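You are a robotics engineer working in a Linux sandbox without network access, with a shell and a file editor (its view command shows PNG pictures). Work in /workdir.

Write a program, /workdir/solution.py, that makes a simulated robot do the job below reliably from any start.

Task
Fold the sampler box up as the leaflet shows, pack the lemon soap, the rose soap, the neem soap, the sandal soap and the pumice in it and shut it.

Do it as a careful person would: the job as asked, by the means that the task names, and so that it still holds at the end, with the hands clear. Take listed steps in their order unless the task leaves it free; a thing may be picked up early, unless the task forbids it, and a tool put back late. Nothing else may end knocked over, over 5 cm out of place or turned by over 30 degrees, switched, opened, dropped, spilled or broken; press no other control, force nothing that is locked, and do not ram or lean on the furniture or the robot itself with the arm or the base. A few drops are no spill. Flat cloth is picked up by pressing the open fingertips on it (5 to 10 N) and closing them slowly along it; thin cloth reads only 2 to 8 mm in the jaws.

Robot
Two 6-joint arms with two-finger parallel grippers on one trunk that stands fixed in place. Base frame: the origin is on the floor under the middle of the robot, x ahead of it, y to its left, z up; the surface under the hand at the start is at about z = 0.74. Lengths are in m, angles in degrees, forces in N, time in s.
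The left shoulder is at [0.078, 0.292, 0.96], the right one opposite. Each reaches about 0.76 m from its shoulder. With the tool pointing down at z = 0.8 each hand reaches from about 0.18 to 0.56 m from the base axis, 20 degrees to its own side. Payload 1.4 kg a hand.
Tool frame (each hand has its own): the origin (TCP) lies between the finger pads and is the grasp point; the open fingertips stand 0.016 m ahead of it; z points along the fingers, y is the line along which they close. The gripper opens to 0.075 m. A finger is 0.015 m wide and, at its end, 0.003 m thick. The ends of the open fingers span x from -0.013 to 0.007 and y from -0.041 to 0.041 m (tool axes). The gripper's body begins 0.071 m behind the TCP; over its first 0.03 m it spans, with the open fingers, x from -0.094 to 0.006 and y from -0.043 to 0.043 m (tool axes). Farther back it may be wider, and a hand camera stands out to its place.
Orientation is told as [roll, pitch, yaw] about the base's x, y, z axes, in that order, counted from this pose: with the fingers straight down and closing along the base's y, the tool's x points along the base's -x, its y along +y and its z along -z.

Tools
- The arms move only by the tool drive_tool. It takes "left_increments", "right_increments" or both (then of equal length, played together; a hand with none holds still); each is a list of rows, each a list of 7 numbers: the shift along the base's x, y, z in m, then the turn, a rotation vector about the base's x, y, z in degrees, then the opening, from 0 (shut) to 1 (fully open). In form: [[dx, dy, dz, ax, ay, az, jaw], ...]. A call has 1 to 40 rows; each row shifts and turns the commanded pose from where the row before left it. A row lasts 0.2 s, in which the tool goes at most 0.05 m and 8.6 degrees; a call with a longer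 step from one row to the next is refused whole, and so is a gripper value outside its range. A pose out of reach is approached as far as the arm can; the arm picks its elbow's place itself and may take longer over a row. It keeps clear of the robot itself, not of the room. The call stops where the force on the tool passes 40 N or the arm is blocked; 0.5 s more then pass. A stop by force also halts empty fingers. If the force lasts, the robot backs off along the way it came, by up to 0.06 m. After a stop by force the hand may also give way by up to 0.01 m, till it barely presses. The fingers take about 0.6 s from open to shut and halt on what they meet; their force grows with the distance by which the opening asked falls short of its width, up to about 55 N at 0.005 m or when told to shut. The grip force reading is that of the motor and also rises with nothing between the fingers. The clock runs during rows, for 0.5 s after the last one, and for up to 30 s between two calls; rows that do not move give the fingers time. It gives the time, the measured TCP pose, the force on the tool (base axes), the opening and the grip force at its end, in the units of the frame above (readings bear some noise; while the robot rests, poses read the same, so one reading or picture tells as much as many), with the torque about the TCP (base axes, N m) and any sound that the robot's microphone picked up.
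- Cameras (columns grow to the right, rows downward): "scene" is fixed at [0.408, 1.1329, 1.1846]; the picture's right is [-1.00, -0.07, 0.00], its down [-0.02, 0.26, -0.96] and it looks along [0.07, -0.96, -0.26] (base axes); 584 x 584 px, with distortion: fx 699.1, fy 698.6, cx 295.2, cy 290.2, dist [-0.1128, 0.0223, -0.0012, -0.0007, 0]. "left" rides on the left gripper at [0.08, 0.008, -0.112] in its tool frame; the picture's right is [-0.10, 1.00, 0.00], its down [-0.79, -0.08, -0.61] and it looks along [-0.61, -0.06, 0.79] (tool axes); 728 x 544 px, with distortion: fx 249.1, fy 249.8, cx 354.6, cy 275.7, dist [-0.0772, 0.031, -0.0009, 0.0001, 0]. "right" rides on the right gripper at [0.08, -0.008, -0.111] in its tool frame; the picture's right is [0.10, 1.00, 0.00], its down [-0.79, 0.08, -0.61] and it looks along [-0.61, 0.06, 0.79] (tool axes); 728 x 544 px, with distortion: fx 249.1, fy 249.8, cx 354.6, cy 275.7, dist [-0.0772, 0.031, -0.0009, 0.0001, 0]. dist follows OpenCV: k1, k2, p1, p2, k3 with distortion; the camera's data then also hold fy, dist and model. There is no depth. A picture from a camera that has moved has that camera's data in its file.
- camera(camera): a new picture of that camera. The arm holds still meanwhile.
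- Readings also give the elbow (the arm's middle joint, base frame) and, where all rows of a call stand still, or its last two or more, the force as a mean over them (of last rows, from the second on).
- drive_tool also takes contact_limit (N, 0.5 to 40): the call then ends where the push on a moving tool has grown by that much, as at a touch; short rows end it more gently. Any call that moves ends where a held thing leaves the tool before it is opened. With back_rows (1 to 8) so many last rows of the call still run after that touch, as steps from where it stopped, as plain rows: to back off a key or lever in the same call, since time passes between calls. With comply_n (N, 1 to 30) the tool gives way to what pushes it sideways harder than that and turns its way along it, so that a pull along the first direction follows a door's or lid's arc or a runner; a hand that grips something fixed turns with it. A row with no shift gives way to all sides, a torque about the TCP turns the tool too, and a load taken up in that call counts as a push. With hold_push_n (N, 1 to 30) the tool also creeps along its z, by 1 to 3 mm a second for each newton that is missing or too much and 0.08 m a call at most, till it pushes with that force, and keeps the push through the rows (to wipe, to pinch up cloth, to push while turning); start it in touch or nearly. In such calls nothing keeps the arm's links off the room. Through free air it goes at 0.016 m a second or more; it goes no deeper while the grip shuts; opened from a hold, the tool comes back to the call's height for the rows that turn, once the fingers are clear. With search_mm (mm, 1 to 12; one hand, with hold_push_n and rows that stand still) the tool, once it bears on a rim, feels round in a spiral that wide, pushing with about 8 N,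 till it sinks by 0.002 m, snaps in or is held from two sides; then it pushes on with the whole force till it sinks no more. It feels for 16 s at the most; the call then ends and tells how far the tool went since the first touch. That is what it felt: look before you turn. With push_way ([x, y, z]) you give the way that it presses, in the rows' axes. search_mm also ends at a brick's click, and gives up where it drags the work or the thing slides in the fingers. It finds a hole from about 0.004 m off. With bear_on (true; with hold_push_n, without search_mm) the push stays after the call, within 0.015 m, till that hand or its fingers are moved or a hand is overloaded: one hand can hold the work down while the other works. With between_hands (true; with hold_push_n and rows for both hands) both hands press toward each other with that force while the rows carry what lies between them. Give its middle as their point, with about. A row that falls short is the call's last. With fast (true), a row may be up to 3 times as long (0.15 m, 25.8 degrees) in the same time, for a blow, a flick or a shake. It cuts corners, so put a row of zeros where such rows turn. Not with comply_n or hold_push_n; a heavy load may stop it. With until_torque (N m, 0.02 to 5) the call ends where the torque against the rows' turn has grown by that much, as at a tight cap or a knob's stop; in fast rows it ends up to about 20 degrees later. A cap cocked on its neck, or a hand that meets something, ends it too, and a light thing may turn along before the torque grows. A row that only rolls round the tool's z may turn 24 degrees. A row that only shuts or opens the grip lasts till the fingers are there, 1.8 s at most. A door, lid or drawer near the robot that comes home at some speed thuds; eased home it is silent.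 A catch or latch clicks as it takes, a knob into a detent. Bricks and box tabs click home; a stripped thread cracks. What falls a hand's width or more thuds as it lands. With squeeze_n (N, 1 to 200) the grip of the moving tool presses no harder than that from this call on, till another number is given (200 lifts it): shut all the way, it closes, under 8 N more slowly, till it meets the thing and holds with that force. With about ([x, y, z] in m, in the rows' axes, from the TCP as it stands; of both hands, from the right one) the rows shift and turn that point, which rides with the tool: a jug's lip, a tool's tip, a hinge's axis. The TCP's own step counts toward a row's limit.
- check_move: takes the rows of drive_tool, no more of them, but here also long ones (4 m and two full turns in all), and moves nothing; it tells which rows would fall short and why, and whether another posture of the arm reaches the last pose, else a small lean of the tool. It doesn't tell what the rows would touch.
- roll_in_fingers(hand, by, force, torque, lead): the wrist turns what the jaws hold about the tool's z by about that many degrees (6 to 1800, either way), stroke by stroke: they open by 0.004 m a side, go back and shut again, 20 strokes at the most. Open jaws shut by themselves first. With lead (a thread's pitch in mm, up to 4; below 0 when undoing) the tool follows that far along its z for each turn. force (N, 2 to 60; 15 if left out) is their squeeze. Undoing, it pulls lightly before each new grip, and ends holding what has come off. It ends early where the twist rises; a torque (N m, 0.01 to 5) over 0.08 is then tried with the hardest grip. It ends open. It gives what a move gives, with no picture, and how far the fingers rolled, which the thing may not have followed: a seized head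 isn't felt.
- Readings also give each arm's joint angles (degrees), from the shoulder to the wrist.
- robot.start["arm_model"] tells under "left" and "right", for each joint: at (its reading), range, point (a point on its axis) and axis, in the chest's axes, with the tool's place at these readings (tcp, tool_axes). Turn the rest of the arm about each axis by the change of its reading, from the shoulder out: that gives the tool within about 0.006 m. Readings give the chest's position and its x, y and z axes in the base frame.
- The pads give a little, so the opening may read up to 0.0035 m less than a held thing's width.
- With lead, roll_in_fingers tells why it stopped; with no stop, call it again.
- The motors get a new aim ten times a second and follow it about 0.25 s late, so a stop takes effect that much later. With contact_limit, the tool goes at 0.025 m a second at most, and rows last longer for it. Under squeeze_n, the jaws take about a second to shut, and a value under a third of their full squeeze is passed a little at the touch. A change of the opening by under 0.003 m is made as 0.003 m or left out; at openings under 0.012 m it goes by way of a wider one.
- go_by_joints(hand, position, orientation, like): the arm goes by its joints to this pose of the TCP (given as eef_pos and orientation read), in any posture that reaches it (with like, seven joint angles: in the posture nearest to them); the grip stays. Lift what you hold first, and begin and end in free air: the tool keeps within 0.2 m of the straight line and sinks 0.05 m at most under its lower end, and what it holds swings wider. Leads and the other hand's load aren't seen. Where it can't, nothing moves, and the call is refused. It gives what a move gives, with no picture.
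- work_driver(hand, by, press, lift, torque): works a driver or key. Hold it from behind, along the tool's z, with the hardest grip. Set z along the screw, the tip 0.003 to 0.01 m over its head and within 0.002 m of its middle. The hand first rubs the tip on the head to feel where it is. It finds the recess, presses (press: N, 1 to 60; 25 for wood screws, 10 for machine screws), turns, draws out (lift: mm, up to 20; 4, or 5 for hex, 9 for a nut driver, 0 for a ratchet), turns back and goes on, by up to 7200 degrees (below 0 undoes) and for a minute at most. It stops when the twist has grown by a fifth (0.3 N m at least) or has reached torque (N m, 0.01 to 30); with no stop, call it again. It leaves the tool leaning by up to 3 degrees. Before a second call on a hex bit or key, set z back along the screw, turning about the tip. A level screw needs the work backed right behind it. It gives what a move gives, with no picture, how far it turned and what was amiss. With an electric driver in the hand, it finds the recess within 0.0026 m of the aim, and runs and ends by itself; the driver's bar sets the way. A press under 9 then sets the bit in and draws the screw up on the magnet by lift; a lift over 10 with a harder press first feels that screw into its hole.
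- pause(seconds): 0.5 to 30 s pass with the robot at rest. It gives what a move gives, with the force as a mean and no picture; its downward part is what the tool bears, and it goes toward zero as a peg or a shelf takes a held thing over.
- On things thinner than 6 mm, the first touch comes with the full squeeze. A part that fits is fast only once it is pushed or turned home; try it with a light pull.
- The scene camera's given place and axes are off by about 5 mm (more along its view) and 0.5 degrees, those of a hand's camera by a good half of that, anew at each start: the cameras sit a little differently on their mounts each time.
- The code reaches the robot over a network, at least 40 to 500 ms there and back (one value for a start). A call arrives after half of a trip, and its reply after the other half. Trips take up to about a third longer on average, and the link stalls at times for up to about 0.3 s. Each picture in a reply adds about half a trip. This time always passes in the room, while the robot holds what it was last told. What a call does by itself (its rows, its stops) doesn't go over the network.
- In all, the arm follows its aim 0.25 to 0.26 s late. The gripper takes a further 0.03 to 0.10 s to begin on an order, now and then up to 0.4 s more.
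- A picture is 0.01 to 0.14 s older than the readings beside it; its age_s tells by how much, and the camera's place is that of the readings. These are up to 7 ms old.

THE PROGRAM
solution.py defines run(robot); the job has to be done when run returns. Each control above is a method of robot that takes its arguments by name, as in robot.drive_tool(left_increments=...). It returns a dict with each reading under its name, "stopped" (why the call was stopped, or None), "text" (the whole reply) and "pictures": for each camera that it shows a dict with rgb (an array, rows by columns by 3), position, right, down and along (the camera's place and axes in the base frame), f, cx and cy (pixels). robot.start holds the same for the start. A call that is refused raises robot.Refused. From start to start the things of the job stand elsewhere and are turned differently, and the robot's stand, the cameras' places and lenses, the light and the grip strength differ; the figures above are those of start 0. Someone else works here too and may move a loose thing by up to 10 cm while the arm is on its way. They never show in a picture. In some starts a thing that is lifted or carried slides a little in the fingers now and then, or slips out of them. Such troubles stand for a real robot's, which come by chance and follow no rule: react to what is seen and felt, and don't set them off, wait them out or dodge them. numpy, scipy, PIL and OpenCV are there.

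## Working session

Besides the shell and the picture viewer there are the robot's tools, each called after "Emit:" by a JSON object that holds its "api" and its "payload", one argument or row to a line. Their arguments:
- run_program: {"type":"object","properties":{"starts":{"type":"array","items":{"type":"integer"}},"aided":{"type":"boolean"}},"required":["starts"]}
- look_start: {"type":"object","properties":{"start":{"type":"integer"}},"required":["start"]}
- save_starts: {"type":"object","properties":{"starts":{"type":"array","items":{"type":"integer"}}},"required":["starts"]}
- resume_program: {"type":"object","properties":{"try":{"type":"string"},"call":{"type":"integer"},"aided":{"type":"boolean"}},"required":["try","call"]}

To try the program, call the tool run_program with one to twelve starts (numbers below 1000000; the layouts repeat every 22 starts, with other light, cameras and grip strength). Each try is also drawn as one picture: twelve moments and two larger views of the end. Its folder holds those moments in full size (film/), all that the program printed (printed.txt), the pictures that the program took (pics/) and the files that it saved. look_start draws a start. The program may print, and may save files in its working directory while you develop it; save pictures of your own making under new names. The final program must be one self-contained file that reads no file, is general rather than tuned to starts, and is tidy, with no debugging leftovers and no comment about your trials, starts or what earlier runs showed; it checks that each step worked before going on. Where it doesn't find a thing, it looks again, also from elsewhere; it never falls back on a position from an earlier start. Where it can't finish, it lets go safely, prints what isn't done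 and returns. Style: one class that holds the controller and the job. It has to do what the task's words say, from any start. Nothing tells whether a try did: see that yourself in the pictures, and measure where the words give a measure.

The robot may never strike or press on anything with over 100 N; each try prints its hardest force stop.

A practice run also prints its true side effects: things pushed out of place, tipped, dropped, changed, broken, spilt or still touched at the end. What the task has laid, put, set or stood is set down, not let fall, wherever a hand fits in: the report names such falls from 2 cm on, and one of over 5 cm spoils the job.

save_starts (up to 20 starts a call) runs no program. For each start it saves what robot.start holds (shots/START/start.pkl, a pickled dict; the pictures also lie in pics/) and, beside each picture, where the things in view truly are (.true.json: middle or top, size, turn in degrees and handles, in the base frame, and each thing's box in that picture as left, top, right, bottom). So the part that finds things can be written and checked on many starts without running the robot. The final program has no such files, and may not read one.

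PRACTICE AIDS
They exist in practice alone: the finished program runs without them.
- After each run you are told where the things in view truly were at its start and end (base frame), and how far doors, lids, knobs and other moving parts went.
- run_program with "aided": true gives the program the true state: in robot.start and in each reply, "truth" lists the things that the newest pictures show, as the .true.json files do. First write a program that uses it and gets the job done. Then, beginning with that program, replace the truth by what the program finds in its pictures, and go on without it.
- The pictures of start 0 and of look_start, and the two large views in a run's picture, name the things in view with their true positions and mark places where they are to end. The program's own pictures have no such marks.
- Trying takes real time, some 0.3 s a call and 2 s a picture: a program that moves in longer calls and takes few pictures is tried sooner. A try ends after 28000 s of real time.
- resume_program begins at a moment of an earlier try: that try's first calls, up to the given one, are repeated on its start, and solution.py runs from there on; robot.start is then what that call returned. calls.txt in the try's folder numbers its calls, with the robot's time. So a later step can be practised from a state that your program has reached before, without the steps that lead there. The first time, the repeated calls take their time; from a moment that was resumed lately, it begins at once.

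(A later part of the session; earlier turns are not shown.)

```bash
cd /workdir && cat prog/a_geo.py prog/d_ctl.py
```

```text
"""Folds the sampler box as the leaflet shows, packs the four soaps and the pumice in it and shuts it.

Lengths are in mm, angles in degrees, forces in N; z counts from the table. A side s is +1 (left) or -1 (right),
for the hands as for the box. The box's axes start in the middle of its base: u toward the lid, v to the left.
"""
import math
from collections import namedtuple
from contextlib import suppress
from types import SimpleNamespace

import cv2
import numpy as np
from scipy.linalg import block_diag
from scipy.optimize import minimize, nnls
from scipy.spatial.transform import Rotation

TABLE = np.array([0, 0, 740.0])
SIDES = (1, -1)
HAND = {1: 'left', -1: 'right'}
EX, EY, EZ = np.eye(3)
DOWN = np.diag([-1.0, 1.0, -1.0])


# ---------------------------------------------------------------- turns and solids

def cs(a):
    return math.cos(math.radians(a)), math.sin(math.radians(a))


def Rx(a):
    c, s = cs(a)
    return np.array([[1, 0, 0], [0, c, -s], [0, s, c]])


def Ry(a):
    c, s = cs(a)
    return np.array([[c, 0, s], [0, 1, 0], [-s, 0, c]])


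def Rz(a):
    c, s = cs(a)
    return np.array([[c, -s, 0], [s, c, 0], [0, 0, 1]])


def turn(vector):
    return cv2.Rodrigues(np.radians(np.asarray(vector, float)))[0]


def turn_of(R):
    return Rotation.from_matrix(R).as_rotvec(degrees=True)


def wrap(a, period=360):
    return (a + period / 2) % period - period / 2


def unit(v):
    return v / (np.linalg.norm(v, axis=-1, keepdims=True) + 1e-12)


def vec(*a):
    return np.array(a, float)


def cuboid(xs, ys, zs):
    return np.array([[x, y, z] for x in xs for y in ys for z in zs], float)


def rod(a, b, radius):
    u = unit(np.cross(np.subtract(b, a), [0.3, 0.5, 0.81]))
    v = unit(np.cross(np.subtract(b, a), u))
    return np.array([end + radius * (cs(t)[0] * u + cs(t)[1] * v) for end in (a, b) for t in range(0, 360, 45)])


def gap(A, B):
    """Distance between the convex hulls of two sets of points."""
    middle = A.mean(0)
    M = np.zeros((5, len(A) + len(B)))
    M[:3] = np.vstack([A - middle, middle - B]).T
    M[3, :len(A)] = M[4, len(A):] = 1e5
    return np.linalg.norm(M[:3] @ nnls(M, vec(0, 0, 0, 1e5, 1e5), maxiter=2000)[0])


def clearance(solids, others, enough):
    """Least distance between two lists of convex solids, or 'enough' where it is more."""
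    if not solids or not others:
        return enough
    (lo, hi), (lo2, hi2) = [[np.array([f(p, 0) for p in ps]) for f in (np.min, np.max)] for ps in (solids, others)]
    apart = np.linalg.norm(np.maximum(0, np.maximum(lo[:, None] - hi2, lo2 - hi[:, None])), axis=2)
    for k in np.argsort(apart, axis=None):
        i, j = divmod(k, len(others))
        if apart[i, j] >= enough or enough < 0.5:
            break
        enough = min(enough, gap(solids[i], others[j]))
    return enough


# ---------------------------------------------------------------- the arms

JOINT_LOW, JOINT_HIGH = vec(-148, -88, 2, -88, 2, -118), vec(173, 118, 175, 88, 178, 118)
JOINT_STIFFNESS = vec(320, 380, 300, 20, 15, 10) * 1000
FLANGE_TO_TCP = vec(44, 0, 166.3)
TIP = vec(0, 0, 16)
PAD = vec(-2, 0, 16)
FINGER = [(16, -8, 4, 2.5), (-8, -28, 5, 6.5), (-28, -46, 6, 15), (-40, -58, 6, 20), (-56, -94, 6, 24)]
GRIPPER = [cuboid((-96, 8), (-43, 43), (-62, -92)), rod((-44, 0, -92), (-44, 0, -195), 31),
           cuboid((-15, 75), (-10, 10), (-112, -124)), cuboid((72, 102), (-18, 18), (-103, -133))]
WRIST_MOTOR = rod((-100, 0, 0), (30, 0, 0), 32)
WRIST_LINK = cuboid((-35, 35), (-35, 35), (-30, 60))
FOREARM = cuboid((-88, -32), (-30, 30), (30, 245))
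BEAM = cuboid((-200, 155), (-500, 500), (32, 113))


def chain(s, q):
    """The place and the axes of each of an arm's six joints."""
    base, R1 = vec(60, 300 * s, 220), Rz(-s * q[0])
    shoulder, R2 = base + 20 * R1[:, 0], R1 @ Ry(q[1])
    elbow, R3 = shoulder + 264 * R2[:, 2], R2 @ Ry(q[2])
    wrist, R4 = elbow + R3 @ vec(-60, 0, 245), R3 @ Ry(q[3])
    flange, R5 = wrist + 74 * R4[:, 2], R4 @ Rx(s * (90 - q[4]))
    return np.array([base, shoulder, elbow, wrist, flange, flange]), [R1, R2, R3, R4, R5, R5 @ Rz(-s * q[5])]


def forward(s, q):
    places, axes = chain(s, q)
    return places[5] + axes[5] @ FLANGE_TO_TCP, axes[5]


def inverse(s, p, R):
    """The joint angles for a pose, and how many degrees they keep from their limits (below 0: out of reach)."""
    w = p - R @ FLANGE_TO_TCP - vec(60, 300 * s, 220)
    heading = math.degrees(math.atan2(w[1], w[0]))
    M = Rz(-heading) @ R
    sway = -math.degrees(math.asin(max(-1, min(1, M[1, 2]))))
    pitch = math.degrees(math.atan2(M[0, 2], M[2, 2])) % 360
    N = (Ry(pitch) @ Rx(sway)).T @ M
    roll = math.degrees(math.atan2(N[1, 0], N[0, 0]))
    out, up = math.hypot(w[0], w[1]) - 20 - 74 * cs(pitch)[1], w[2] - 74 * cs(pitch)[0]
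    upper, lower = 264, math.hypot(60, 245)
    k = (out * out + up * up - upper * upper - lower * lower) / (2 * upper * lower)
    bend = math.acos(max(-1, min(1, k)))
    q2 = math.degrees(math.atan2(out, up) - math.atan2(lower * math.sin(bend), upper + lower * math.cos(bend)))
    q3 = math.degrees(bend + math.atan2(60, 245))
    q = vec(-s * heading, q2, q3, pitch - q2 - q3, 90 - s * sway, -s * roll)
    stretch = math.degrees(bend) - 15 if k < 1 else -15 - 300 * (k - 1)
    return q, min((q - JOINT_LOW).min(), (JOINT_HIGH - q).min(), stretch)


def jacobian(s, q, point):
    """The shift of a point of the tool, per radian of each joint, and each joint's axis."""
    places, (R1, _, _, R4, _, R6) = chain(s, q)
    axes = np.array([-s * EZ, R1[:, 1], R1[:, 1], R1[:, 1], -s * R4[:, 0], -s * R6[:, 2]])
    return np.cross(axes, places[5] + R6 @ (FLANGE_TO_TCP + point) - places), axes


def error_modes(s, q):
    """How the tool's true pose may differ from its reading: joint offsets, the arm's and the tool's mounting."""
    p, R = forward(s, q)
    shifts, axes = jacobian(s, q, np.zeros(3))
    joints = np.c_[np.radians(shifts), axes] * vec(1.5, 1.5, 1.5, 4, 4, 4)[:, None]
    lean = np.c_[np.radians(np.cross([EX, EY], p - vec(60, 300 * s, 180))), [EX, EY]] * 0.7
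    return np.vstack([joints, lean, 8 * np.eye(3, 6), block_diag(R.T, 0.4 * R.T)]).T


def finger_solids(jaw):
    solids = []
    for s in SIDES:
        for pair in zip(FINGER, FINGER[1:]):
            solids.append(np.array([[x, s * (jaw / 2 + y), z] for z, a, b, t in pair for x in (a, b) for y in (0, t)]))
        solids.append(cuboid((-94, 6), (s * jaw / 2, s * (jaw / 2 + 24)), (-56, -72)))
    return solids


def finger_points(jaw, sides=SIDES, length=72):
    """Points along the edges of the fingers, from their tips."""
    zs = np.arange(16, 16 - length - 1, -2.0)
    table = np.array(FINGER[::-1])
    a, b, t = [np.interp(zs, table[:, 0], column) for column in table.T[1:]]
    return np.vstack([np.c_[x, s * (jaw / 2 + y), zs - 16] for s in sides for x in (a, b) for y in (0 * t, t)])


def foremost(points, direction):
    """The point that leads in a direction, evened out where several do."""
    along = points @ direction
    weight = np.exp((along - along.max()) / 0.8)
    return weight @ points / weight.sum()


def lowest_tip(R):
    """The point of the shut fingertips that meets a level top first."""
    return TIP + foremost(finger_points(0, length=0), -R[2])


def arm_solids(s, q, p, R, jaw):
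    """The gripper at pose p, R and the links of its arm."""
    places, axes = chain(s, q)
    links = [places[4] + WRIST_MOTOR @ axes[3].T, places[3] + WRIST_LINK @ axes[3].T, places[2] + FOREARM @ axes[2].T]
    return [p + part @ R.T for part in finger_solids(jaw) + GRIPPER] + links


def upright(lean=0, pitch=0, yaw=0):
    """Fingers down, closing along v; the hand leans to the left by lean and toward the lid by pitch."""
    return Ry(pitch) @ Rx(-lean) @ Rz(yaw) @ DOWN


def sideways(s, lean, pitch=0):
    """Fingers down, closing along u, camera outward; the hand leans out to its own side."""
    return upright(s * lean, pitch, -90 * s)


# ---------------------------------------------------------------- the box

def mirrored(half):
    return half + [(u, -v) for u, v in half[::-1]]


def cut_blank():
    """Each panel: its parent, a point of its crease, the way from there into the panel, its flat outline."""
    panels = {
        'base': (None, (0, 0), (0, 0), mirrored([(-64.5, 81.5), (64.5, 81.5)])),
        'front': ('base', (-64.5, 0), (-1, 0), mirrored([(-113.6, 83), (-64.5, 83)])),
        'top': ('front', (-113.6, 0), (-1, 0), mirrored([(-120.2, 79.3), (-113.6, 79.3)])),
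        'inner': ('top', (-120.2, 0), (-1, 0),
                  mirrored([(-166, 28), (-169, 29), (-169, 62), (-166, 63), (-166, 76.5), (-120.2, 79.3)])),
        'back': ('base', (64.5, 0), (1, 0), mirrored([(64.5, 82), (113.7, 82)])),
        'lid': ('back', (113.7, 0), (1, 0), mirrored([(113.7, 77), (232.9, 77)])),
        'flap': ('lid', (232.9, 0), (1, 0), mirrored([(232.9, 71.5), (273, 60)]))}
    side = [(-61, 81.5), (-61, 130.5), (61, 130.5), (61, 81.5)]
    ears = {-1: [(-119.5, 85.5), (-119.5, 119), (-100, 129), (-61, 129), (-61, 85.5)],
            1: [(61, 85.5), (61, 128), (97.5, 128), (117, 118), (117, 85.5)]}
    wing = [(119, 77), (122, 87), (129, 96), (139, 104), (151, 111), (164, 117.3), (210, 117.3), (225, 77)]
    for s in SIDES:
        panels['side', s] = ('base', (0, s * 81.5), (0, s), [(u, s * v) for u, v in side[::s]])
        for end, ear in ears.items():
            panels['ear', s, end] = (('side', s), (end * 61, 0), (end, 0), [(u, s * v) for u, v in ear[::s]])
        panels['wing', s] = ('lid', (0, s * 77), (0, s), [(u, s * v) for u, v in wing[::s]])
    keys = list(panels)
    return keys, [SimpleNamespace(parent=keys.index(parent or 'base'), crease=vec(*at, 1.5),
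                                  axis=vec(way[1], -way[0], 0), outline=np.array(outline, float))
                  for parent, at, way, outline in panels.values()]


def carried_by():
    """Tells for panel i and crease k whether folding k moves i."""
    moves = np.eye(len(PANELS), dtype=bool)
    for i, panel in enumerate(PANELS):
        moves[i] |= moves[panel.parent]
    return moves


def edge_samples():
    """Points along the panels' edges, halfway through the card; cut tells a cut edge from a crease."""
    rows = []
    for i, panel in enumerate(PANELS):
        creases = [p for k, p in enumerate(PANELS) if k and (k == i or p.parent == i)]
        for a, b in zip(panel.outline, np.roll(panel.outline, -1, 0)):
            length, along = np.linalg.norm(b - a), unit(b - a)
            cut = not any(abs(np.cross(p.axis, vec(*a, 1.5) - p.crease)[2]) + abs(np.cross(p.axis, vec(*along, 0))[2])
                          < 0.01 for p in creases)
            if length > 8:
                for d in np.linspace(2.5, length - 2.5, int(length / 5) + 1):
                    rows.append([i, cut, length, *(a + d * along), 1.5, *along, 0, -along[1], along[0], 0])
    rows = np.array(rows)
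    return SimpleNamespace(panel=rows[:, 0].astype(int), cut=rows[:, 1] > 0, length=rows[:, 2],
                           point=rows[:, 3:6], along=rows[:, 6:9], out=rows[:, 9:12])


def bounding_planes():
    """Each panel as twelve planes: a point p lies inside where normal . p <= offset for all of them."""
    planes = []
    for panel in PANELS:
        hull = cv2.convexHull(panel.outline.astype(np.float32))[:, 0].astype(float)
        along = unit(np.roll(hull, -1, 0) - hull)
        rows = [[t[1], -t[0], 0, t[1] * p[0] - t[0] * p[1]] for p, t in zip(hull, along)] + [[0, 0, 1, 3]]
        planes.append(rows + [[0, 0, -1, 0]] * (12 - len(rows)))
    planes = np.array(planes)
    return planes[..., :3], planes[..., 3]


FOLDS, PANELS = cut_blank()
CARRIED = carried_by()
EDGES = edge_samples()
NORMALS, OFFSETS = bounding_planes()
SLABS = [np.array([[u, v, z] for u, v in panel.outline for z in (0, 3)]) for panel in PANELS]


def panel_frames(state):
    """Axes and origins that take each flat panel to its place. state: x, y, z, roll, pitch, heading, the folds."""
    axes, origins = [Rz(state[5]) @ Ry(state[4]) @ Rx(state[3])], [state[:3]]
    for panel, angle in zip(PANELS[1:], state[6:]):
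        R = axes[panel.parent] @ turn(panel.axis * angle)
        origins.append(origins[panel.parent] + (axes[panel.parent] - R) @ panel.crease)
        axes.append(R)
    return np.array(axes), np.array(origins)


def box_solids(state):
    return [origin + slab @ R.T for slab, R, origin in zip(SLABS, *panel_frames(state))]


def first_hit(frames, eye, points):
    """How far toward each point (1: at the point) a ray from the eye first meets the card; inf where it doesn't."""
    axes, origins = frames
    normals = NORMALS @ axes.transpose(0, 2, 1)
    room = (OFFSETS - (normals @ (eye - origins)[:, :, None])[..., 0]).astype(np.float32)
    rate = normals.astype(np.float32) @ (points - eye).T.astype(np.float32) + np.float32(1e-9)
    t = room[:, :, None] / rate
    enter, leave = np.where(rate < 0, t, 0).max(1), np.where(rate > 0, t, np.inf).min(1)
    return np.where(enter < leave, enter, np.inf).min(0)


def lid_frame(back, lid, tipped=0):
    """The lid's crease and axes in the box's axes, with the tray tipped over its front edge."""
    edge = vec(-66, 0, 1.5)
    crease = vec(64.5, 0, 1.5) + 49.2 * Ry(-back)[:, 0]
    return edge + Ry(-tipped) @ (crease - edge), Ry(-tipped - back - lid)


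# ---------------------------------------------------------------- the robot and the job

# Where a point of the tool is to go, in the box's axes, and the force with which it is to push there.
Way = namedtuple('Way', 'place axes jaw point push', defaults=(PAD, None))
# A pose of the tool in the terms of the robot's readings.
Goal = namedtuple('Goal', 'p R jaw')
# How a hand takes a soap: by its ends or by its sides, and how well it can.
Grip = namedtuple('Grip', 'ease s name by_ends yaw pitch')
# The soaps' places in the box, and whether the hand holds them by their ends there.
SLOTS = [(25, 43, False), (25, -43, False), (25, 0, False), (-27, 31, True), (-27, -31, True)]
BLANK = np.vstack(SLABS)
CAMERA_MODES = {0: slice(20, 26), 1: slice(26, 43), -1: slice(43, 60)}
LOCAL_ERROR = vec(2, 2, 1.5, 0.25, 0.25, 0.25)
PLAY = vec(0.5, 0.5, 0.4, 0.15, 0.15, 0.12)
FRONT_EDGE = vec(-65.5, 0, 1)


def likeness(a, b):
    """How alike the arm's local errors are at two sets of joint angles."""
    return np.exp(-0.5 * ((np.array(a)[:, None] - np.array(b)) ** 2).sum(2) / 25 ** 2)


def within_limits(s, goal, point):
    """The goal, turned about a point of the tool as far as it takes to keep the wrist's joints off their limits."""
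    for _ in range(8):
        q = inverse(s, goal.p, goal.R)[0]
        excess = q - np.clip(q, JOINT_LOW + 1.5, JOINT_HIGH - 1.5)
        if np.abs(excess[3:]).max() < 0.2:
            break
        R = forward(s, q - excess * (0, 0, 0, 0.35, 1, 1))[1]
        goal = Goal(goal.p + (goal.R - R) @ point, R, goal.jaw)
    return goal


def shifted(way, x=0, y=0, z=0):
    return way._replace(place=way.place + vec(x, y, z), push=None)
< truncated lines 355-407 >
...lf, s):
        return self.reading[HAND[s] + '_gripper_width'] * 1000

    def error_map(self, s, q):
        """The matrix that gives a tool's pose error from the state, and the share of it that no picture has told."""
        M = np.zeros((6, len(self.state)))
        M[:, CAMERA_MODES[s]] = error_modes(s, q)
        visited = self.visited[s]
        if not visited.q:
            return M, 1.0
        weights = visited.whiten @ likeness(visited.q, [q])[:, 0]
        M[:, visited.columns] = np.kron(weights, np.diag(LOCAL_ERROR))
        return M, max(0, 1 - weights @ weights)

    def visit(self, s, q):
        """Adds the local error at a new posture to the state."""
        if self.error_map(s, q)[1] > 0.08:
            visited = self.visited[s]
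            visited.q.append(q)
            visited.columns += range(len(self.state), len(self.state) + 6)
            visited.whiten = np.linalg.inv(np.linalg.cholesky(likeness(visited.q, visited.q)))
            self.state, self.spread = np.r_[self.state, np.zeros(6)], block_diag(self.spread, np.eye(6))

    def true_pose(self, s, p, R):
        error = self.error_map(s, inverse(s, p, R)[0])[0] @ self.state
        return p + error[:3], turn(error[3:]) @ R

    def tip(self, s, point=PAD):
        """Where a point of the tool is, in the box's axes."""
        p, R = self.true_pose(s, *self.read_pose(s))
        return self.axes.T @ (p + R @ point - self.origin)

    def arm(self, s, q=None, jaw=None):
        q = inverse(s, *self.read_pose(s))[0] if q is None else q
        return arm_solids(s, q, *self.true_pose(s, *forward(s, q)), self.width(s) if jaw is None else jaw)

    def angle(self, *fold):
        return self.state[5 + FOLDS.index(fold if len(fold) > 1 else fold[0])]

    def sure(self, fold):
        return fold == 'base' or self.spread[(5 + FOLDS.index(fold),) * 2] < 16.1

    def folded(self, fold, least):
        return self.sure(fold) and self.angle(fold) > least

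    def reset(self, i, value, sigma):
        self.state[i], self.spread[i], self.spread[:, i] = value, 0, 0
        self.spread[i, i], self.recent = sigma ** 2, []

    def expect(self, fold, angle, sigma):
        self.reset(5 + FOLDS.index(fold), angle, sigma)

    def doubt(self, shift=3, heading=2, lean=0.4):
        """The box has been touched: it lies on the table, about where it was."""
        for i, sigma in ((0, shift), (1, shift), (5, heading)):
            self.spread[i, i] += sigma ** 2
        for i, sigma in ((2, lean), (3, lean), (4, lean)):
            self.reset(i, 0, sigma)

    def reframe(self):
        """Lays the box's axes where the tray stands, or would stand if it weren't tipped over its front edge."""
        self.axes = Rz(self.state[5])
        self.origin = (self.state[:3] + self.axes @ (Ry(self.state[4]) @ FRONT_EDGE - FRONT_EDGE)) * (1, 1, 0)

    # ------------------------------------------------------------ looking

    def picture(self, s):
        """A new picture of a hand's camera, or of the scene camera (s = 0), with what is known of its error."""
        name = HAND.get(s, 'scene')
        view = make_view(self.call('camera', camera=name)['pictures'][name])
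        view.pivot, view.noise = view.eye, 0.3 * PLAY
        view.errors = np.eye(len(self.state))[CAMERA_MODES[0]]
        if s:
            view.pivot, R = self.read_pose(s)
            if self.width(s) > 70 and len(self.mounts[s]) < 9:
                offset = find_fingertips(view, view.pivot, R, self.width(s))
                self.mounts[s] += [offset] if offset is not None and np.abs(offset).max() < 12 else []
            if self.mounts[s]:
                view.eye = view.eye - R @ np.median(self.mounts[s], 0)
            q = inverse(s, view.pivot, R)[0]
            self.visit(s, q)
            view.errors, untold = self.error_map(s, q)
            view.noise = np.sqrt(PLAY ** 2 + untold * LOCAL_ERROR ** 2)
        aimed = self.aimed(view)
        screen_off(aimed, [BEAM], 8)
        for hand in SIDES:
            solids = self.arm(hand)
            margin = 1 if hand == s else 6 if len(self.visited[hand].q) > 2 else 20
            screen_off(aimed, solids[:-5] if hand == s else solids, margin)
        return view

    def aimed(self, view):
        return moved(view, view.errors @ self.state[:view.errors.shape[1]], view.pivot)

    def fit(self, view):
        """The estimate as it would be after a picture, and how well the picture's edges match each panel."""
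        G = np.vstack([np.eye(20, len(self.state)), view.errors])
        prior, spread = G @ self.state, G @ self.spread @ G.T + np.diag(np.r_[np.full(20, 0.02), view.noise] ** 2)
        found, information, hits, shown = track(view, view.pivot, prior, spread, [self.aimed(v) for v in self.recent])
        stiffness = np.linalg.inv(spread)
        gain = self.spread @ G.T @ stiffness
        spread = self.spread - gain @ (spread - np.linalg.inv(information)) @ gain.T
        return SimpleNamespace(state=self.state + gain @ (found - prior), spread=(spread + spread.T) / 2, hits=hits,
                               shown=shown, surprise=(found - prior) @ stiffness @ (found - prior))

    def learn(self, view):
        """Takes in what a picture tells of the box. False where the box isn't where it was expected."""
        view.fit = fit = self.fit(view)
        amiss = np.flatnonzero(fit.hits[1:] < 0.4 * fit.shown[1:] - 2.5) + 1
        worst = amiss[np.argsort((fit.hits - fit.shown)[amiss])].tolist()
        for suspects in (worst[:1], worst[1:2], worst)[:len(worst) * (fit.hits.sum() > 30)]:
            spread = self.spread
            self.spread = spread.copy()
            for k in np.flatnonzero(CARRIED[:, suspects].any(1)):
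                self.spread[5 + k, 5 + k] += (45 if k in suspects else 8) ** 2
            again, self.spread = self.fit(view), spread
            if again.hits.sum() > fit.hits.sum() + 8:
                view.fit = fit = again
                break
        if fit.hits.sum() < max(20, 0.7 * fit.shown.sum()) or fit.surprise > 90:
            return False
        self.state, self.spread, self.recent = fit.state, fit.spread, self.recent[-2:] + [view]
        return True

    def recover(self, view, headings):
        """Looks for the box all over a picture, as after someone has moved it."""
        before = self.state.copy(), self.spread.copy()
        found, score = search_box(self.aimed(view), self.state, headings)
        if score > 0.2:
            for i, sigma in enumerate((10, 12, 0.5, 0.5, 0.5, 4)):
                self.reset(i, found[i], sigma)
            if self.learn(view) and view.fit.hits.sum() > 40:
                return True
        self.state, self.spread = before
        return False

    def look(self, s):
        """Updates the estimate from a new picture, and gives that picture if the box was found in it."""
        view = self.picture(s)
        if self.learn(view) or self.recover(view, self.state[5] + np.arange(-42, 43, 6)):
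            self.reframe()
            return view
        return None

    # ------------------------------------------------------------ moving

    def aim(self, s, way):
        """The goal that takes a hand to a way point."""
        if isinstance(way, Goal):
            return within_limits(s, way, PAD)
        wanted = self.axes @ way.axes
        place = self.origin + self.axes @ np.array(way.place, float) - wanted @ way.point
        p, R = place, wanted
        for _ in range(3):
            error = self.error_map(s, inverse(s, p, R)[0])[0] @ self.state
            p, R = place - error[:3], turn(-error[3:]) @ wanted
        return self.pushing(s, within_limits(s, Goal(p, R, way.jaw), way.point), way.push, way.point)

    def pushing(self, s, goal, force, point=PAD):
        """The goal beyond this one at which the soft joints exert a force (in the box's axes) there."""
        q, margin = inverse(s, goal.p, goal.R)
        if force is None or margin < -10:
            return goal
        give = jacobian(s, q, point)[0] @ (self.axes @ np.array(force, float)) / JOINT_STIFFNESS
        return Goal(*forward(s, q + np.degrees(give)), goal.jaw)

    def move(self, paths, step=30, swing=7, **options):
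        """Takes the hands along their paths together, in rows of at most step mm and swing degrees."""
        paths = {s: [self.aim(s, way) for way in ways] for s, ways in paths.items()}
        rows, at = {s: [] for s in paths}, {s: self.goal[s] for s in paths}
        for i in range(max(map(len, paths.values()))):
            to = {s: path[min(i, len(path) - 1)] for s, path in paths.items()}
            legs = {s: np.r_[to[s].p - at[s].p, turn_of(to[s].R @ at[s].R.T)] for s in paths}
            count = max(math.ceil(max(np.linalg.norm(leg[:3]) / step, np.linalg.norm(leg[3:]) / swing, 0.5))
                        for leg in legs.values())
            for s, leg in legs.items():
                jaws = np.clip(np.linspace(at[s].jaw, to[s].jaw, count + 1)[1:] / 75, 0, 1)
                rows[s] += [np.r_[leg[:3] / 1000 / count, leg[3:] / count, jaw].tolist() for jaw in jaws]
            at = to
        for first in range(0, len(next(iter(rows.values()))), 40):
            reply = self.call('drive_tool', **{HAND[s] + '_increments': rows[s][first:first + 40] for s in rows},
                              **options)
            short = [s for s in paths if reply['stopped'] or f'{HAND[s]} hand out of reach' in reply['text']]
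            if short:
                break
        self.goal.update(at)
        for s in short:
            self.goal[s] = Goal(*self.read_pose(s), at[s].jaw)
        if reply['stopped']:
            raise RuntimeError(reply['stopped'])
        if any(np.linalg.norm(self.goal[s].p - at[s].p) > 10 for s in short):
            raise RuntimeError('a hand could not reach its place')

    def pause(self, seconds):
        self.call('pause', seconds=seconds)

    def rise(self, s, by, jaw=None):
        goal = self.goal[s]
        self.move({s: [Goal(goal.p + by * EZ, goal.R, goal.jaw if jaw is None else jaw)]})

    def things(self, but=None):
        """The box's panels and the soaps that lie on the table."""
        lying = self.soaps.keys() - self.packed.keys() - {but, *self.held.values()}
        return box_solids(self.state) + [soap_corners(self.soaps[name]) for name in lying]

    def room(self, s, q, jaw, obstacles):
        """How much nearer than wanted a hand at q comes to the box, the robot or what stands on the table."""
        solids = self.arm(s, q, jaw)
        as_read = arm_solids(s, q, *forward(s, q), jaw)
        load = [cuboid((-32, 32), (-32, 32), (-12, 18)) + solids[0].mean(0) - 8 * EZ] if s in self.held else []
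        return vec(clearance(solids + load, obstacles.box, 15), clearance(solids, obstacles.arm, 25),
                   clearance(as_read, obstacles.robot, 18), min(45, *(solid[:, 2].min() for solid in solids + load)))

    def plan(self, s, goal):
        """Joint angles along a path to the goal that keeps clear of everything."""
        other = inverse(-s, *self.read_pose(-s))[0]
        obstacles = SimpleNamespace(box=self.things(), arm=self.arm(-s) + [BEAM],
                                    robot=arm_solids(-s, other, *forward(-s, other), self.width(-s)) + [BEAM])
        jaw, ends = max(goal.jaw, self.width(s)), [self.goal[s], goal]
        start, end = [inverse(s, e.p, e.R)[0] for e in ends]
        wanted = np.minimum(self.room(s, start, jaw, obstacles), self.room(s, end, jaw, obstacles)) - 2
        lack = {}

        def leg(a, b):
            far = np.linalg.norm(forward(s, a)[0] - forward(s, b)[0])
            return np.linspace(a, b, 2 + int(max(np.abs(b - a).max() / 7, far / 40)))[1:]

        def lack_on(a, b):
            if (*a, *b) not in lack:
                lack[(*a, *b)] = max((wanted - self.room(s, q, jaw, obstacles)).max()
                                     for q in np.linspace(a, b, 2 * len(leg(a, b)) + 1)[1:])
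            return lack[(*a, *b)]

        vias = []
        for e in ends:
            ways = [45 * EZ, -50 * e.R[:, 2], 100 * EZ, vec(0, s * 90, 30), vec(0, s * 140, 90), vec(-40, s * 60, 90)]
            vias.append([q for q, margin in (inverse(s, e.p + way, e.R) for way in ways) if margin > 1])
        routes = [[]] + [[q] for q in vias[0] + vias[1]] + [[a, b] for a in vias[0] for b in vias[1]]
        routes = [list(zip([start] + route, route + [end])) for route in routes]
        routes.sort(key=lambda route: sum(len(leg(a, b)) for a, b in route))
        best = next((route for route in routes if all(lack_on(a, b) <= 0 for a, b in route)), None)
        best = best or min(routes, key=lambda route: max(lack_on(a, b) for a, b in route))
        return [q for a, b in best for q in leg(a, b)]

    def travel(self, s, way):
        """Takes a hand through free air to a way point, and lets it come to rest."""
        goal = self.aim(s, way)
        if inverse(s, goal.p, goal.R)[1] < -2:
            raise RuntimeError('a place is out of reach')
        self.move({s: [Goal(*forward(s, q), goal.jaw) for q in self.plan(s, goal)] + [goal]}, step=48, swing=8.4)

    def park(self, s):
        """Takes a hand out of the way, to its own side."""
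        place = vec(280, np.clip(self.origin[1] + s * 290, -380, 380), 150)
        if np.linalg.norm(self.goal[s].p - place) > 40:
            self.travel(s, Goal(place, upright(s * 25, 0, -s * 70), 75))

    def servo(self, paths, **options):
        """Moves as move does, then makes up for what the hands fell short under the load."""
        self.move(paths, **options)
        ends = {s: path[-1] for s, path in paths.items()}
        lags = {s: np.clip((way.place - self.tip(s, way.point)) * (1.1, 1, 0.8), -8, 8) for s, way in ends.items()}
        self.move({s: [way._replace(place=way.place + lags[s])] for s, way in ends.items()}, **options)

    def approach(self, s, way):
        """Takes a hand to a way point near its work, and makes sure from there of where the box is."""
        self.travel(s, way)
        origin, heading = self.origin, self.state[5]
        if not self.look(s):
            raise RuntimeError('the box is not to be seen')
        if np.linalg.norm(self.origin - origin) > 25 or abs(self.state[5] - heading) > 8:
            raise RuntimeError('the box has been moved')

    def inspect(self, s):
        """Looks at the box, first with this hand, until all its folds are known."""
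        for hand, u, lean in ((s, 0, 10), (-s, 0, 10), (s, -50, 25), (-s, -50, 25)):
            self.park(-hand)
            self.travel(hand, Way(vec(u, hand * 30, 110), sideways(hand, lean), 75))
            if self.look(hand) and all(self.sure(fold) for fold in FOLDS):
                return

    def repeat(self, done, step):
        for _ in range(3):
            if not done():
                step()
        if not done():
            raise RuntimeError('a fold does not stay')

    def wing_in(self, s):
        return self.folded(('wing', s), 88)
```

```bash
cd /workdir && cat prog/e_table.py prog/h_job.py
```

```text
    # ------------------------------------------------------------ the table

    def find_box(self):
        """Finds the box with the scene camera, else with a hand's camera."""
        if not any(self.recover(self.picture(s), np.arange(-180, 180, 6)) for s in (0, *SIDES)):
            raise RuntimeError('the box is not to be seen')
        self.reframe()

    def survey(self):
        """Looks at the blank from several postures of each hand, which tells the arms' errors, and maps the table."""
        self.find_box()
        views = [self.look(s) for s in (*SIDES, 0)]
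        middle = np.clip(self.origin, (340, -90, 0), (370, 90, 0))
        for s in sorted(SIDES, key=lambda s: s * self.read_pose(s)[0][1]):
            self.park(-s)
            for place, R in (((-20, s * 170, 210), upright(0, 5)), ((20, s * 110, 170), upright(0, -25)),
                             ((-10, s * 40, 80), upright(0, 5)), ((-20, s * 30, 130), upright(s * 5, -5, -s * 70)),
                             ((0, s * 40, 80), sideways(s, 38))):
                self.travel(s, Goal(middle + place, R, 75))
                views.append(self.look(s))
        self.map_table([self.aimed(view) for view in views + [self.look(0)] if view])

    def map_table(self, views):
        """Finds the soaps, the table's near and left edges, and how far each spot is from other things."""
        for name in SOAPS:
            found = [soap for soap in (find_soap(view, name) for view in views) if soap]
            votes = [sum(b.match - 0.6 for b in found if np.linalg.norm(a.place - b.place) < 25) for a in found]
            agreed = [soap for soap, vote in zip(found, votes) if vote > 0.8 * max(votes)]
            if agreed:
                self.soaps[name] = max(agreed, key=lambda soap: soap.whole + soap.match - 0.1 * soap.blur)
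        places = np.array([self.origin] + [soap.place for soap in self.soaps.values()])
        near, left = places[:, 0].min(), places[:, 1].max()
        self.near_edge = near - table_reach(views, vec(near, self.origin[1], 0), -EX)
        self.left_edge = left + table_reach(views, vec(self.near_edge + 240, left, 0), EY)
        bare = np.any([bare_table(view) for view in views], 0) | (distance_to(footprint(self.things())) < 19)
        self.clutter = distance_to(~bare & (self.on_table() > 20))
        self.work_y = min(np.arange(-95, 96, 10.0), key=self.trouble_at)
        self.far = 1 if self.work_y < 0 else -1

    def on_table(self):
        """How far each spot of the map lies inside the table's edges."""
        return np.minimum(GRID[..., 0] - self.near_edge, self.left_edge - GRID[..., 1])

    def stage_x(self, stage, y):
        """How far out the box stands for a stage: clear of the robot, on the table, short of what stands behind it."""
        wanted, least, overhang = {'walls': (358, 350, 107), 'front': (398, 378, 102), 'lid': (378, 368, 76)}[stage]
        while wanted > least and lookup(self.clutter, vec(wanted, y, 0) + BLANK[BLANK[:, 0] > 200]).min() < 10:
            wanted -= 2
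        return max(wanted, min(self.near_edge + overhang, 385 if stage == 'walls' else 440))

    def slid(self, x, y, shifted_by, turned_by):
        """The box's origin and axes at these shares of its shift and its turn to a place, lid away from the robot."""
        start, R = self.origin + 52 * self.axes[:, 0], Rz(wrap(self.state[5]) * (1 - turned_by))
        return start + shifted_by * (vec(x + 52, y, 0) - start) - 52 * R[:, 0], R

    def off_work_area(self, y):
        """How far each spot of the map is from where the blank and the fingers will pass."""
        first, last = self.stage_x('walls', y), self.stage_x('front', y)
        solids = [origin + BLANK @ R.T for origin, R in (self.slid(first, y, t, t) for t in np.linspace(0, 1, 25))]
        solids += [vec(last, y, 0) + BLANK, cuboid((first - 140, last + 120), (y - 150, y + 150), (0,))]
        return distance_to(footprint(solids))

    def in_the_way(self, y):
        area = self.off_work_area(y)
        return [name for name, soap in self.soaps.items()
                if lookup(area, soap_corners(soap)).min() < (10, 3, 3, 0)[min(3, self.laid_aside.count(name))]]

    def trouble_at(self, y):
        """How awkward it would be to fold the box at this y."""
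        x, far_out = self.stage_x('walls', y), self.stage_x('front', y)
        flank = np.array([vec(x + u, y + s * 150, 0) for u in range(-110, 240, 10) for s in SIDES])
        cramped = max(0, y + 150 - self.left_edge) + max(0, 15 - lookup(self.clutter, flank).min())
        stretched = max(0, abs(y) - 70 + 1.5 * (x - 358)) + 0.3 * max(0, 35 - abs(y))
        trouble, area = 10 * cramped + 4 * max(0, 398 - far_out) + stretched, self.off_work_area(y)
        for name in self.in_the_way(y):
            spot, cost = self.free_spot(name, 1 if self.soaps[name].place[1] > y else -1, area)
            area = np.minimum(area, np.linalg.norm(GRID - spot, axis=2) - 25)
            trouble += 20 + 0.15 * cost
        return trouble

    def drag_blank(self):
        """Slides the flat blank toward its place under a fingertip of each hand, and turns it by up to 55 degrees."""
        def carried(way):
            return [on((self.axes.T @ (origin - self.origin), self.axes.T @ R), way)._replace(axes=way.axes)
                    for origin, R in poses]

        place, heading = (self.stage_x('walls', self.work_y), self.work_y), wrap(self.state[5])
        share = min(1, 55 / max(abs(heading), 1))
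        stroke = share * math.hypot(np.linalg.norm(self.slid(*place, 1, 0)[0] - self.origin), 3 * heading)
        # The blank trails the soft wrists, so they go too far and come back.
        poses = [self.slid(*place, t * (1 + 18 / stroke), t * (1 + 48 / stroke)) for t in np.linspace(0, share, 9)]
        poses.append(self.slid(*place, share, share))
        across, obstacles, paths = poses[4][1].T @ EY, self.things()[len(PANELS):], {}
        for s in SIDES:
            postures = [self.axes.T @ upright(s * lean, -pitch) for lean in (20, 30, 40) for pitch in (0, 15, 28)]
            options = [carried(Way(s * 100 * across + 3 * EZ, R, 0, lowest_tip(R))) for R in postures]
            paths[s] = max(options, key=lambda path: min(5, *(self.ease(s, way, obstacles) for way in path[::8])))
        self.park(-1)
        for s in SIDES:
            self.approach(s, shifted(paths[s][0], z=70))
        self.move({s: [shifted(path[0], z=9)] for s, path in paths.items()})
        self.move({s: [path[0]._replace(push=-9 * EZ)] for s, path in paths.items()}, step=3)
        self.move({s: [way._replace(push=-9 * EZ) for way in path[1:]] for s, path in paths.items()}, step=12)
        self.move({s: [path[-1], shifted(path[-1], z=70)] for s, path in paths.items()})
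        self.state[:2], self.state[5] = poses[-1][0][:2], heading * (1 - share)
        self.doubt(10, 5)
        self.reframe()

    def place_blank(self):
        """Brings the blank to where its side walls are folded."""
        for _ in range(8):
            s = max(SIDES, key=lambda s: self.angle('side', s))
            off = np.r_[self.origin[:2] - (self.stage_x('walls', self.work_y), self.work_y), wrap(self.state[5])]
            if (np.abs(off) < ((10, 15, 5) if self.folded(('side', s), 55) else (15, 22, 9))).all():
                return
            if self.folded(('side', s), 55):
                self.grip_side(s, 'walls', 0, 5)
                self.unpinch(s)
            else:
                self.drag_blank()
            if not (self.look(s) or self.look(0)):
                self.find_box()
        raise RuntimeError('the box does not slide to its place')

    # ------------------------------------------------------------ the soaps

    def seek(self, name):
        """Looks for a soap with the scene camera, then with each hand from above."""
        for s, x, y in ((0, 0, 0), (1, 340, 190), (-1, 340, -230), (1, 400, 60), (-1, 400, -100), (0, 0, 0)):
            if s:
                self.park(-s)
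                self.travel(s, Goal(vec(x, y, 220), upright(0, 5 if x < 380 else -25), 75))
            if self.spot(s, name):
                return
        raise RuntimeError(f'the {name} is not to be seen')

    def spot(self, s, name):
        """Notes where a new picture shows a soap, and whether that is in the box."""
        view = self.picture(s)
        if self.learn(view):
            self.reframe()
        soap = find_soap(self.aimed(view), name)
        if soap:
            self.soaps[name] = soap
            u, v, _ = self.axes.T @ (soap.place - self.origin)
            self.packed.pop(name, None)
            if self.angle('inner') > 80 and abs(u) < 48 and abs(v) < 66:
                free = set(SLOTS) - set(self.packed.values())
                self.packed[name] = min(free, key=lambda slot: math.dist(slot[:2], (u, v)))
        return soap

    def at_soap(self, grip, place, yaw, slack=16):
        """The hand round a soap that lies at a place of the table."""
        size = self.soaps[grip.name].size
        place = vec(*place[:2], place[2] + size[2] / 2 - 7)
        return Way(self.axes.T @ (place - self.origin), self.axes.T @ Rz(yaw) @ upright(0, -grip.pitch),
                   size[0 if grip.by_ends else 1] + slack, vec(-4, 0, 9))

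    def ease(self, s, way, obstacles):
        """How easily a hand gets to a way point, by its reach and by what it has to keep clear of. Below 0: not."""
        q, margin = inverse(s, *self.aim(s, way)[:2])
        if margin < 4:
            return margin - 24
        solids = self.arm(s, q, way.jaw)
        points = np.vstack(solids)
        aside = lookup(self.clutter, points[points[:, 2] < 48]).min(initial=12)
        return min(margin - 4, clearance(solids, obstacles, 12) - 2, clearance(solids, [BEAM], 30) - 20,
                   np.vstack(solids[10:])[:, 2].min() - 22, 0.7 * aside + 1)

    def grips(self, name):
        """The ways to take a soap where it lies."""
        soap, obstacles = self.soaps[name], self.things(but=name)
        grips = [Grip(0, s, name, bool(k % 2), soap.yaw + 90 * k, pitch)
                 for s in SIDES for k in range(4) for pitch in (5, 14, 22, 32, 40)]
        return [grip._replace(ease=min(self.ease(grip.s, shifted(self.at_soap(grip, soap.place, grip.yaw), z=z), obstacles)
                                       for z in (0, 40))) for grip in grips]

    def pick(self, grip):
        """Looks at the soap from close by, takes it and lifts it a little."""
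        s, name, soap = grip.s, grip.name, self.soaps[grip.name]
        self.park(-s)
        self.travel(s, backed(self.at_soap(grip, soap.place, grip.yaw), 60)._replace(jaw=75))
        seen = self.spot(s, name)
        if not seen:
            del self.soaps[name]
        if not seen or np.linalg.norm(seen.place - soap.place) > 20 or abs(wrap(seen.yaw - soap.yaw, 180)) > 20:
            raise RuntimeError(f'the {name} has been moved')
        way = self.at_soap(grip, seen.place, grip.yaw + wrap(seen.yaw - soap.yaw, 180))
        self.move({s: [backed(way, 26), backed(way, 22)]})
        self.move({s: [way]}, step=10)
        self.move({s: [way._replace(jaw=0)]}, squeeze_n=18)
        if abs(self.width(s) - (way.jaw - 17.5)) > 5:
            raise RuntimeError(f'the fingers missed the {name}')
        self.held[s] = name
        self.rise(s, 32)

    def check_hold(self, s):
        if self.width(s) < 12:
            name = self.held.pop(s)
            del self.soaps[name]
            raise RuntimeError(f'the {name} has slipped out')

    def put(self, grip, way, height):
        """Carries the soap to a way point, sets it down and looks whether it lies there."""
        s, shut = grip.s, way._replace(jaw=0)
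        self.check_hold(s)
        self.travel(s, shifted(shut, z=height))
        self.check_hold(s)
        self.move({s: [shifted(shut, z=10)]}, step=20)
        self.move({s: [shifted(shut, z=-1)]}, step=5)
        del self.held[s]
        self.move({s: [way, way, shifted(way, z=25), shifted(way, z=70), shifted(way, z=75)._replace(jaw=75)]}, squeeze_n=200)
        if not self.spot(s, grip.name):
            del self.soaps[grip.name]

    def free_spot(self, name, s, area):
        """The nearest spot for a soap that a hand reaches well, clear of an area and of all else; and its cost."""
        others = distance_to(footprint(self.things(but=name)))
        room = np.min([self.clutter - 45, 3 * (self.on_table() - 36), others - 50, area - 38, GRID[..., 0] - 255], 0)
        reach = np.linalg.norm(GRID[..., :2] - (60, s * 300), axis=2)
        cost = np.linalg.norm(GRID - self.soaps[name].place, axis=2) + 4 * np.maximum(0, reach - 420)
        cost += 40 * np.maximum(0, -room) - 2 * np.minimum(room, 12) + 4 * np.maximum(0, 220 - reach)
        return GRID[np.unravel_index(cost.argmin(), cost.shape)], cost.min()

    def shift_soap(self, name, area):
        """Lays a soap out of an area, where it is easy to take."""
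        soap = self.soaps[name]
        grip = max(self.grips(name), key=lambda grip: grip.ease - 0.05 * grip.pitch + 0.01 * grip.s * soap.place[1])
        if grip.ease < -1:
            return self.pull_in(name)
        spot, obstacles = self.free_spot(name, grip.s, area)[0] + (0, 0, soap.place[2]), self.things(but=name)
        yaw = max((0, -30 * grip.s, -90 * grip.s, 30 * grip.s),
                  key=lambda yaw: min(5, self.ease(grip.s, self.at_soap(grip, spot, yaw), obstacles)))
        self.pick(grip)
        self.put(grip, self.at_soap(grip, spot, yaw), 32)

    def pull_in(self, name):
        """Draws a soap nearer under a fingertip."""
        def way(s, pitch, roll, pulled=0, up=0, push=None):
            out = unit((self.soaps[name].place - vec(60, s * 300, 0)) * (1, 1, 0))
            R = Rz(math.degrees(math.atan2(out[1], out[0]))) @ upright(0, -pitch, roll)
            place = self.soaps[name].place * (1, 1, 2) - (5 + pulled) * out + up * EZ
            push = push and self.axes.T @ (-push[0] * out - push[1] * EZ)
            return Way(self.axes.T @ (place - self.origin), self.axes.T @ R, 0, lowest_tip(R), push)

        obstacles = self.things(but=name)
        postures = [(s, pitch, roll) for pitch in (20, 30, 40, 48, 55) for s in SIDES for roll in (0, 60, -60, 90, -90)]
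        posture = max(postures, key=lambda posture: min(4, self.ease(posture[0], way(*posture), obstacles)))
        s = posture[0]
        self.park(-s)
        self.travel(s, way(*posture, 60, 50)._replace(jaw=75))
        if not self.spot(s, name):
            del self.soaps[name]
            return
        self.move({s: [way(*posture, 30, 30), way(*posture, 0, 14)]})
        self.move({s: [way(*posture, push=(0, 7)), way(*posture, 10, push=(3, 7)), way(*posture, 85, push=(3, 7)),
                       way(*posture, 85)]}, step=10)
        self.move({s: [way(*posture, 125, 55)._replace(jaw=75)]})
        if not self.spot(s, name):
            del self.soaps[name]

    def find_soaps(self):
        for name in SOAPS:
            if name not in self.soaps:
                self.seek(name)

    def clear_way(self):
        """Lays aside the soaps that lie where the box is to be folded."""
        self.find_soaps()
        for name in self.in_the_way(self.work_y)[:1]:
            self.shift_soap(name, self.off_work_area(self.work_y))
            self.laid_aside.append(name)

    def pack_next(self):
        """Packs the soap that is easiest to pack, or else lays one where it will be easy."""
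        def in_slot(grip, slot):
            place = self.origin + self.axes @ vec(*slot[:2], 3 + self.soaps[grip.name].place[2])
            return self.at_soap(grip, place, self.state[5], 4)

        self.find_soaps()
        loose = [name for name in SOAPS if name not in self.packed]
        grips = [grip for name in loose for grip in self.grips(name) if grip.ease > 0]
        free, box = [slot for slot in SLOTS if slot not in self.packed.values()], box_solids(self.state)
        choices = [(min(grip.ease, 3 + 2 * self.ease(grip.s, in_slot(grip, slot), box)), grip, slot)
                   for grip in grips for slot in free if slot[2] == grip.by_ends]
        ease, grip, slot = max(choices, default=(-1, None, None))
        if ease > 0:
            self.pick(grip)
            self.put(grip, in_slot(grip, slot), 62)
        elif loose:
            self.shift_soap(max(grips).name if grips else loose[0], distance_to(footprint(box)) - 25)

    def press_lid(self):
        """Presses the lid's front edge down with two fingertips."""
        s, way = -self.far, Way(vec(-35, 0, 49), upright(), 60)
        self.park(-s)
        self.approach(s, shifted(way, z=90))
        self.expect('lid', 92, 6)
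        self.move({s: [shifted(way, z=30), shifted(way, z=10), way._replace(push=-3 * EZ)]}, step=6)
        self.pause(3)
        self.move({s: [shifted(way, z=12)]}, step=3)
        self.rise(s, 80)
        self.inspect(s)

    # ------------------------------------------------------------ the job

    def let_go(self):
        """Sets down what the hands hold, opens them and draws them back."""
        for s in SIDES:
            goal = Goal(*self.read_pose(s), 0)
            with suppress(RuntimeError, self.robot.Refused):
                if self.held.get(s) and self.width(s) > 12:
                    self.move({s: [goal._replace(p=goal.p + (8 - self.tip(s)[2]) * EZ)]}, contact_limit=8)
            self.soaps.pop(self.held.pop(s, None), None)
            with suppress(RuntimeError, self.robot.Refused):
                if self.tip(s)[2] < 200 and np.abs(self.tip(s)[:2]).max() < 200 or self.tip(s)[2] < 60:
                    self.unpinch(s, max(self.width(s) + 12, 25 * (self.width(s) > 1.2)))
        self.doubt(6, 3, 1)

    def achieve(self, what, done, act, tries=4):
        """Acts until a step is seen to be done."""
        for _ in range(tries):
            if done():
                return
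            try:
                act()
            except (RuntimeError, self.robot.Refused) as trouble:
                print(f'Trouble while trying to {what}: {trouble}')
                self.let_go()
                with suppress(RuntimeError, self.robot.Refused):
                    self.inspect(-self.far)
        if not done():
            raise RuntimeError(f'could not {what}')

    def steps(self):
        """The job: for each step what it is, how to tell that it is done, and how to do it."""
        yield 'find the box', lambda: self.work_y is not None, self.survey
        yield 'make room', lambda: len(self.soaps) == len(SOAPS) and not self.in_the_way(self.work_y), self.clear_way, 12
        for s in SIDES:
            yield f'fold the {HAND[s]} side up', lambda: self.folded(('side', s), 83), lambda: self.raise_side(s)
        for s in SIDES:
            for end in SIDES:
                yield f'fold a {HAND[s]} ear in', lambda: self.folded(('ear', s, end), 78), lambda: self.fold_ear(s, end)
        yield 'crease the front wall', lambda: self.folded('front', 11), self.crease_front
        yield 'lock the front wall', lambda: self.locked, self.lock_front
        yield 'fold the lid', lambda: all(map(self.wing_in, SIDES)) and self.folded('flap', 40), self.fold_lid
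        yield 'pack the soaps and the pumice', lambda: len(self.packed) == len(SOAPS), self.pack_next, 20
        yield 'shut the lid', lambda: self.folded('lid', 78), self.shut_lid
        yield 'press the lid home', lambda: self.folded('lid', 88), self.press_lid

    def work(self):
        try:
            for step in self.steps():
                self.achieve(*step)
        except RuntimeError as trouble:
            print(f'Not done: I {trouble}, nor what comes after that.')
        for s in SIDES:
            with suppress(RuntimeError, self.robot.Refused):
                self.park(s)


def run(robot):
    BoxFolder(robot).work()
```

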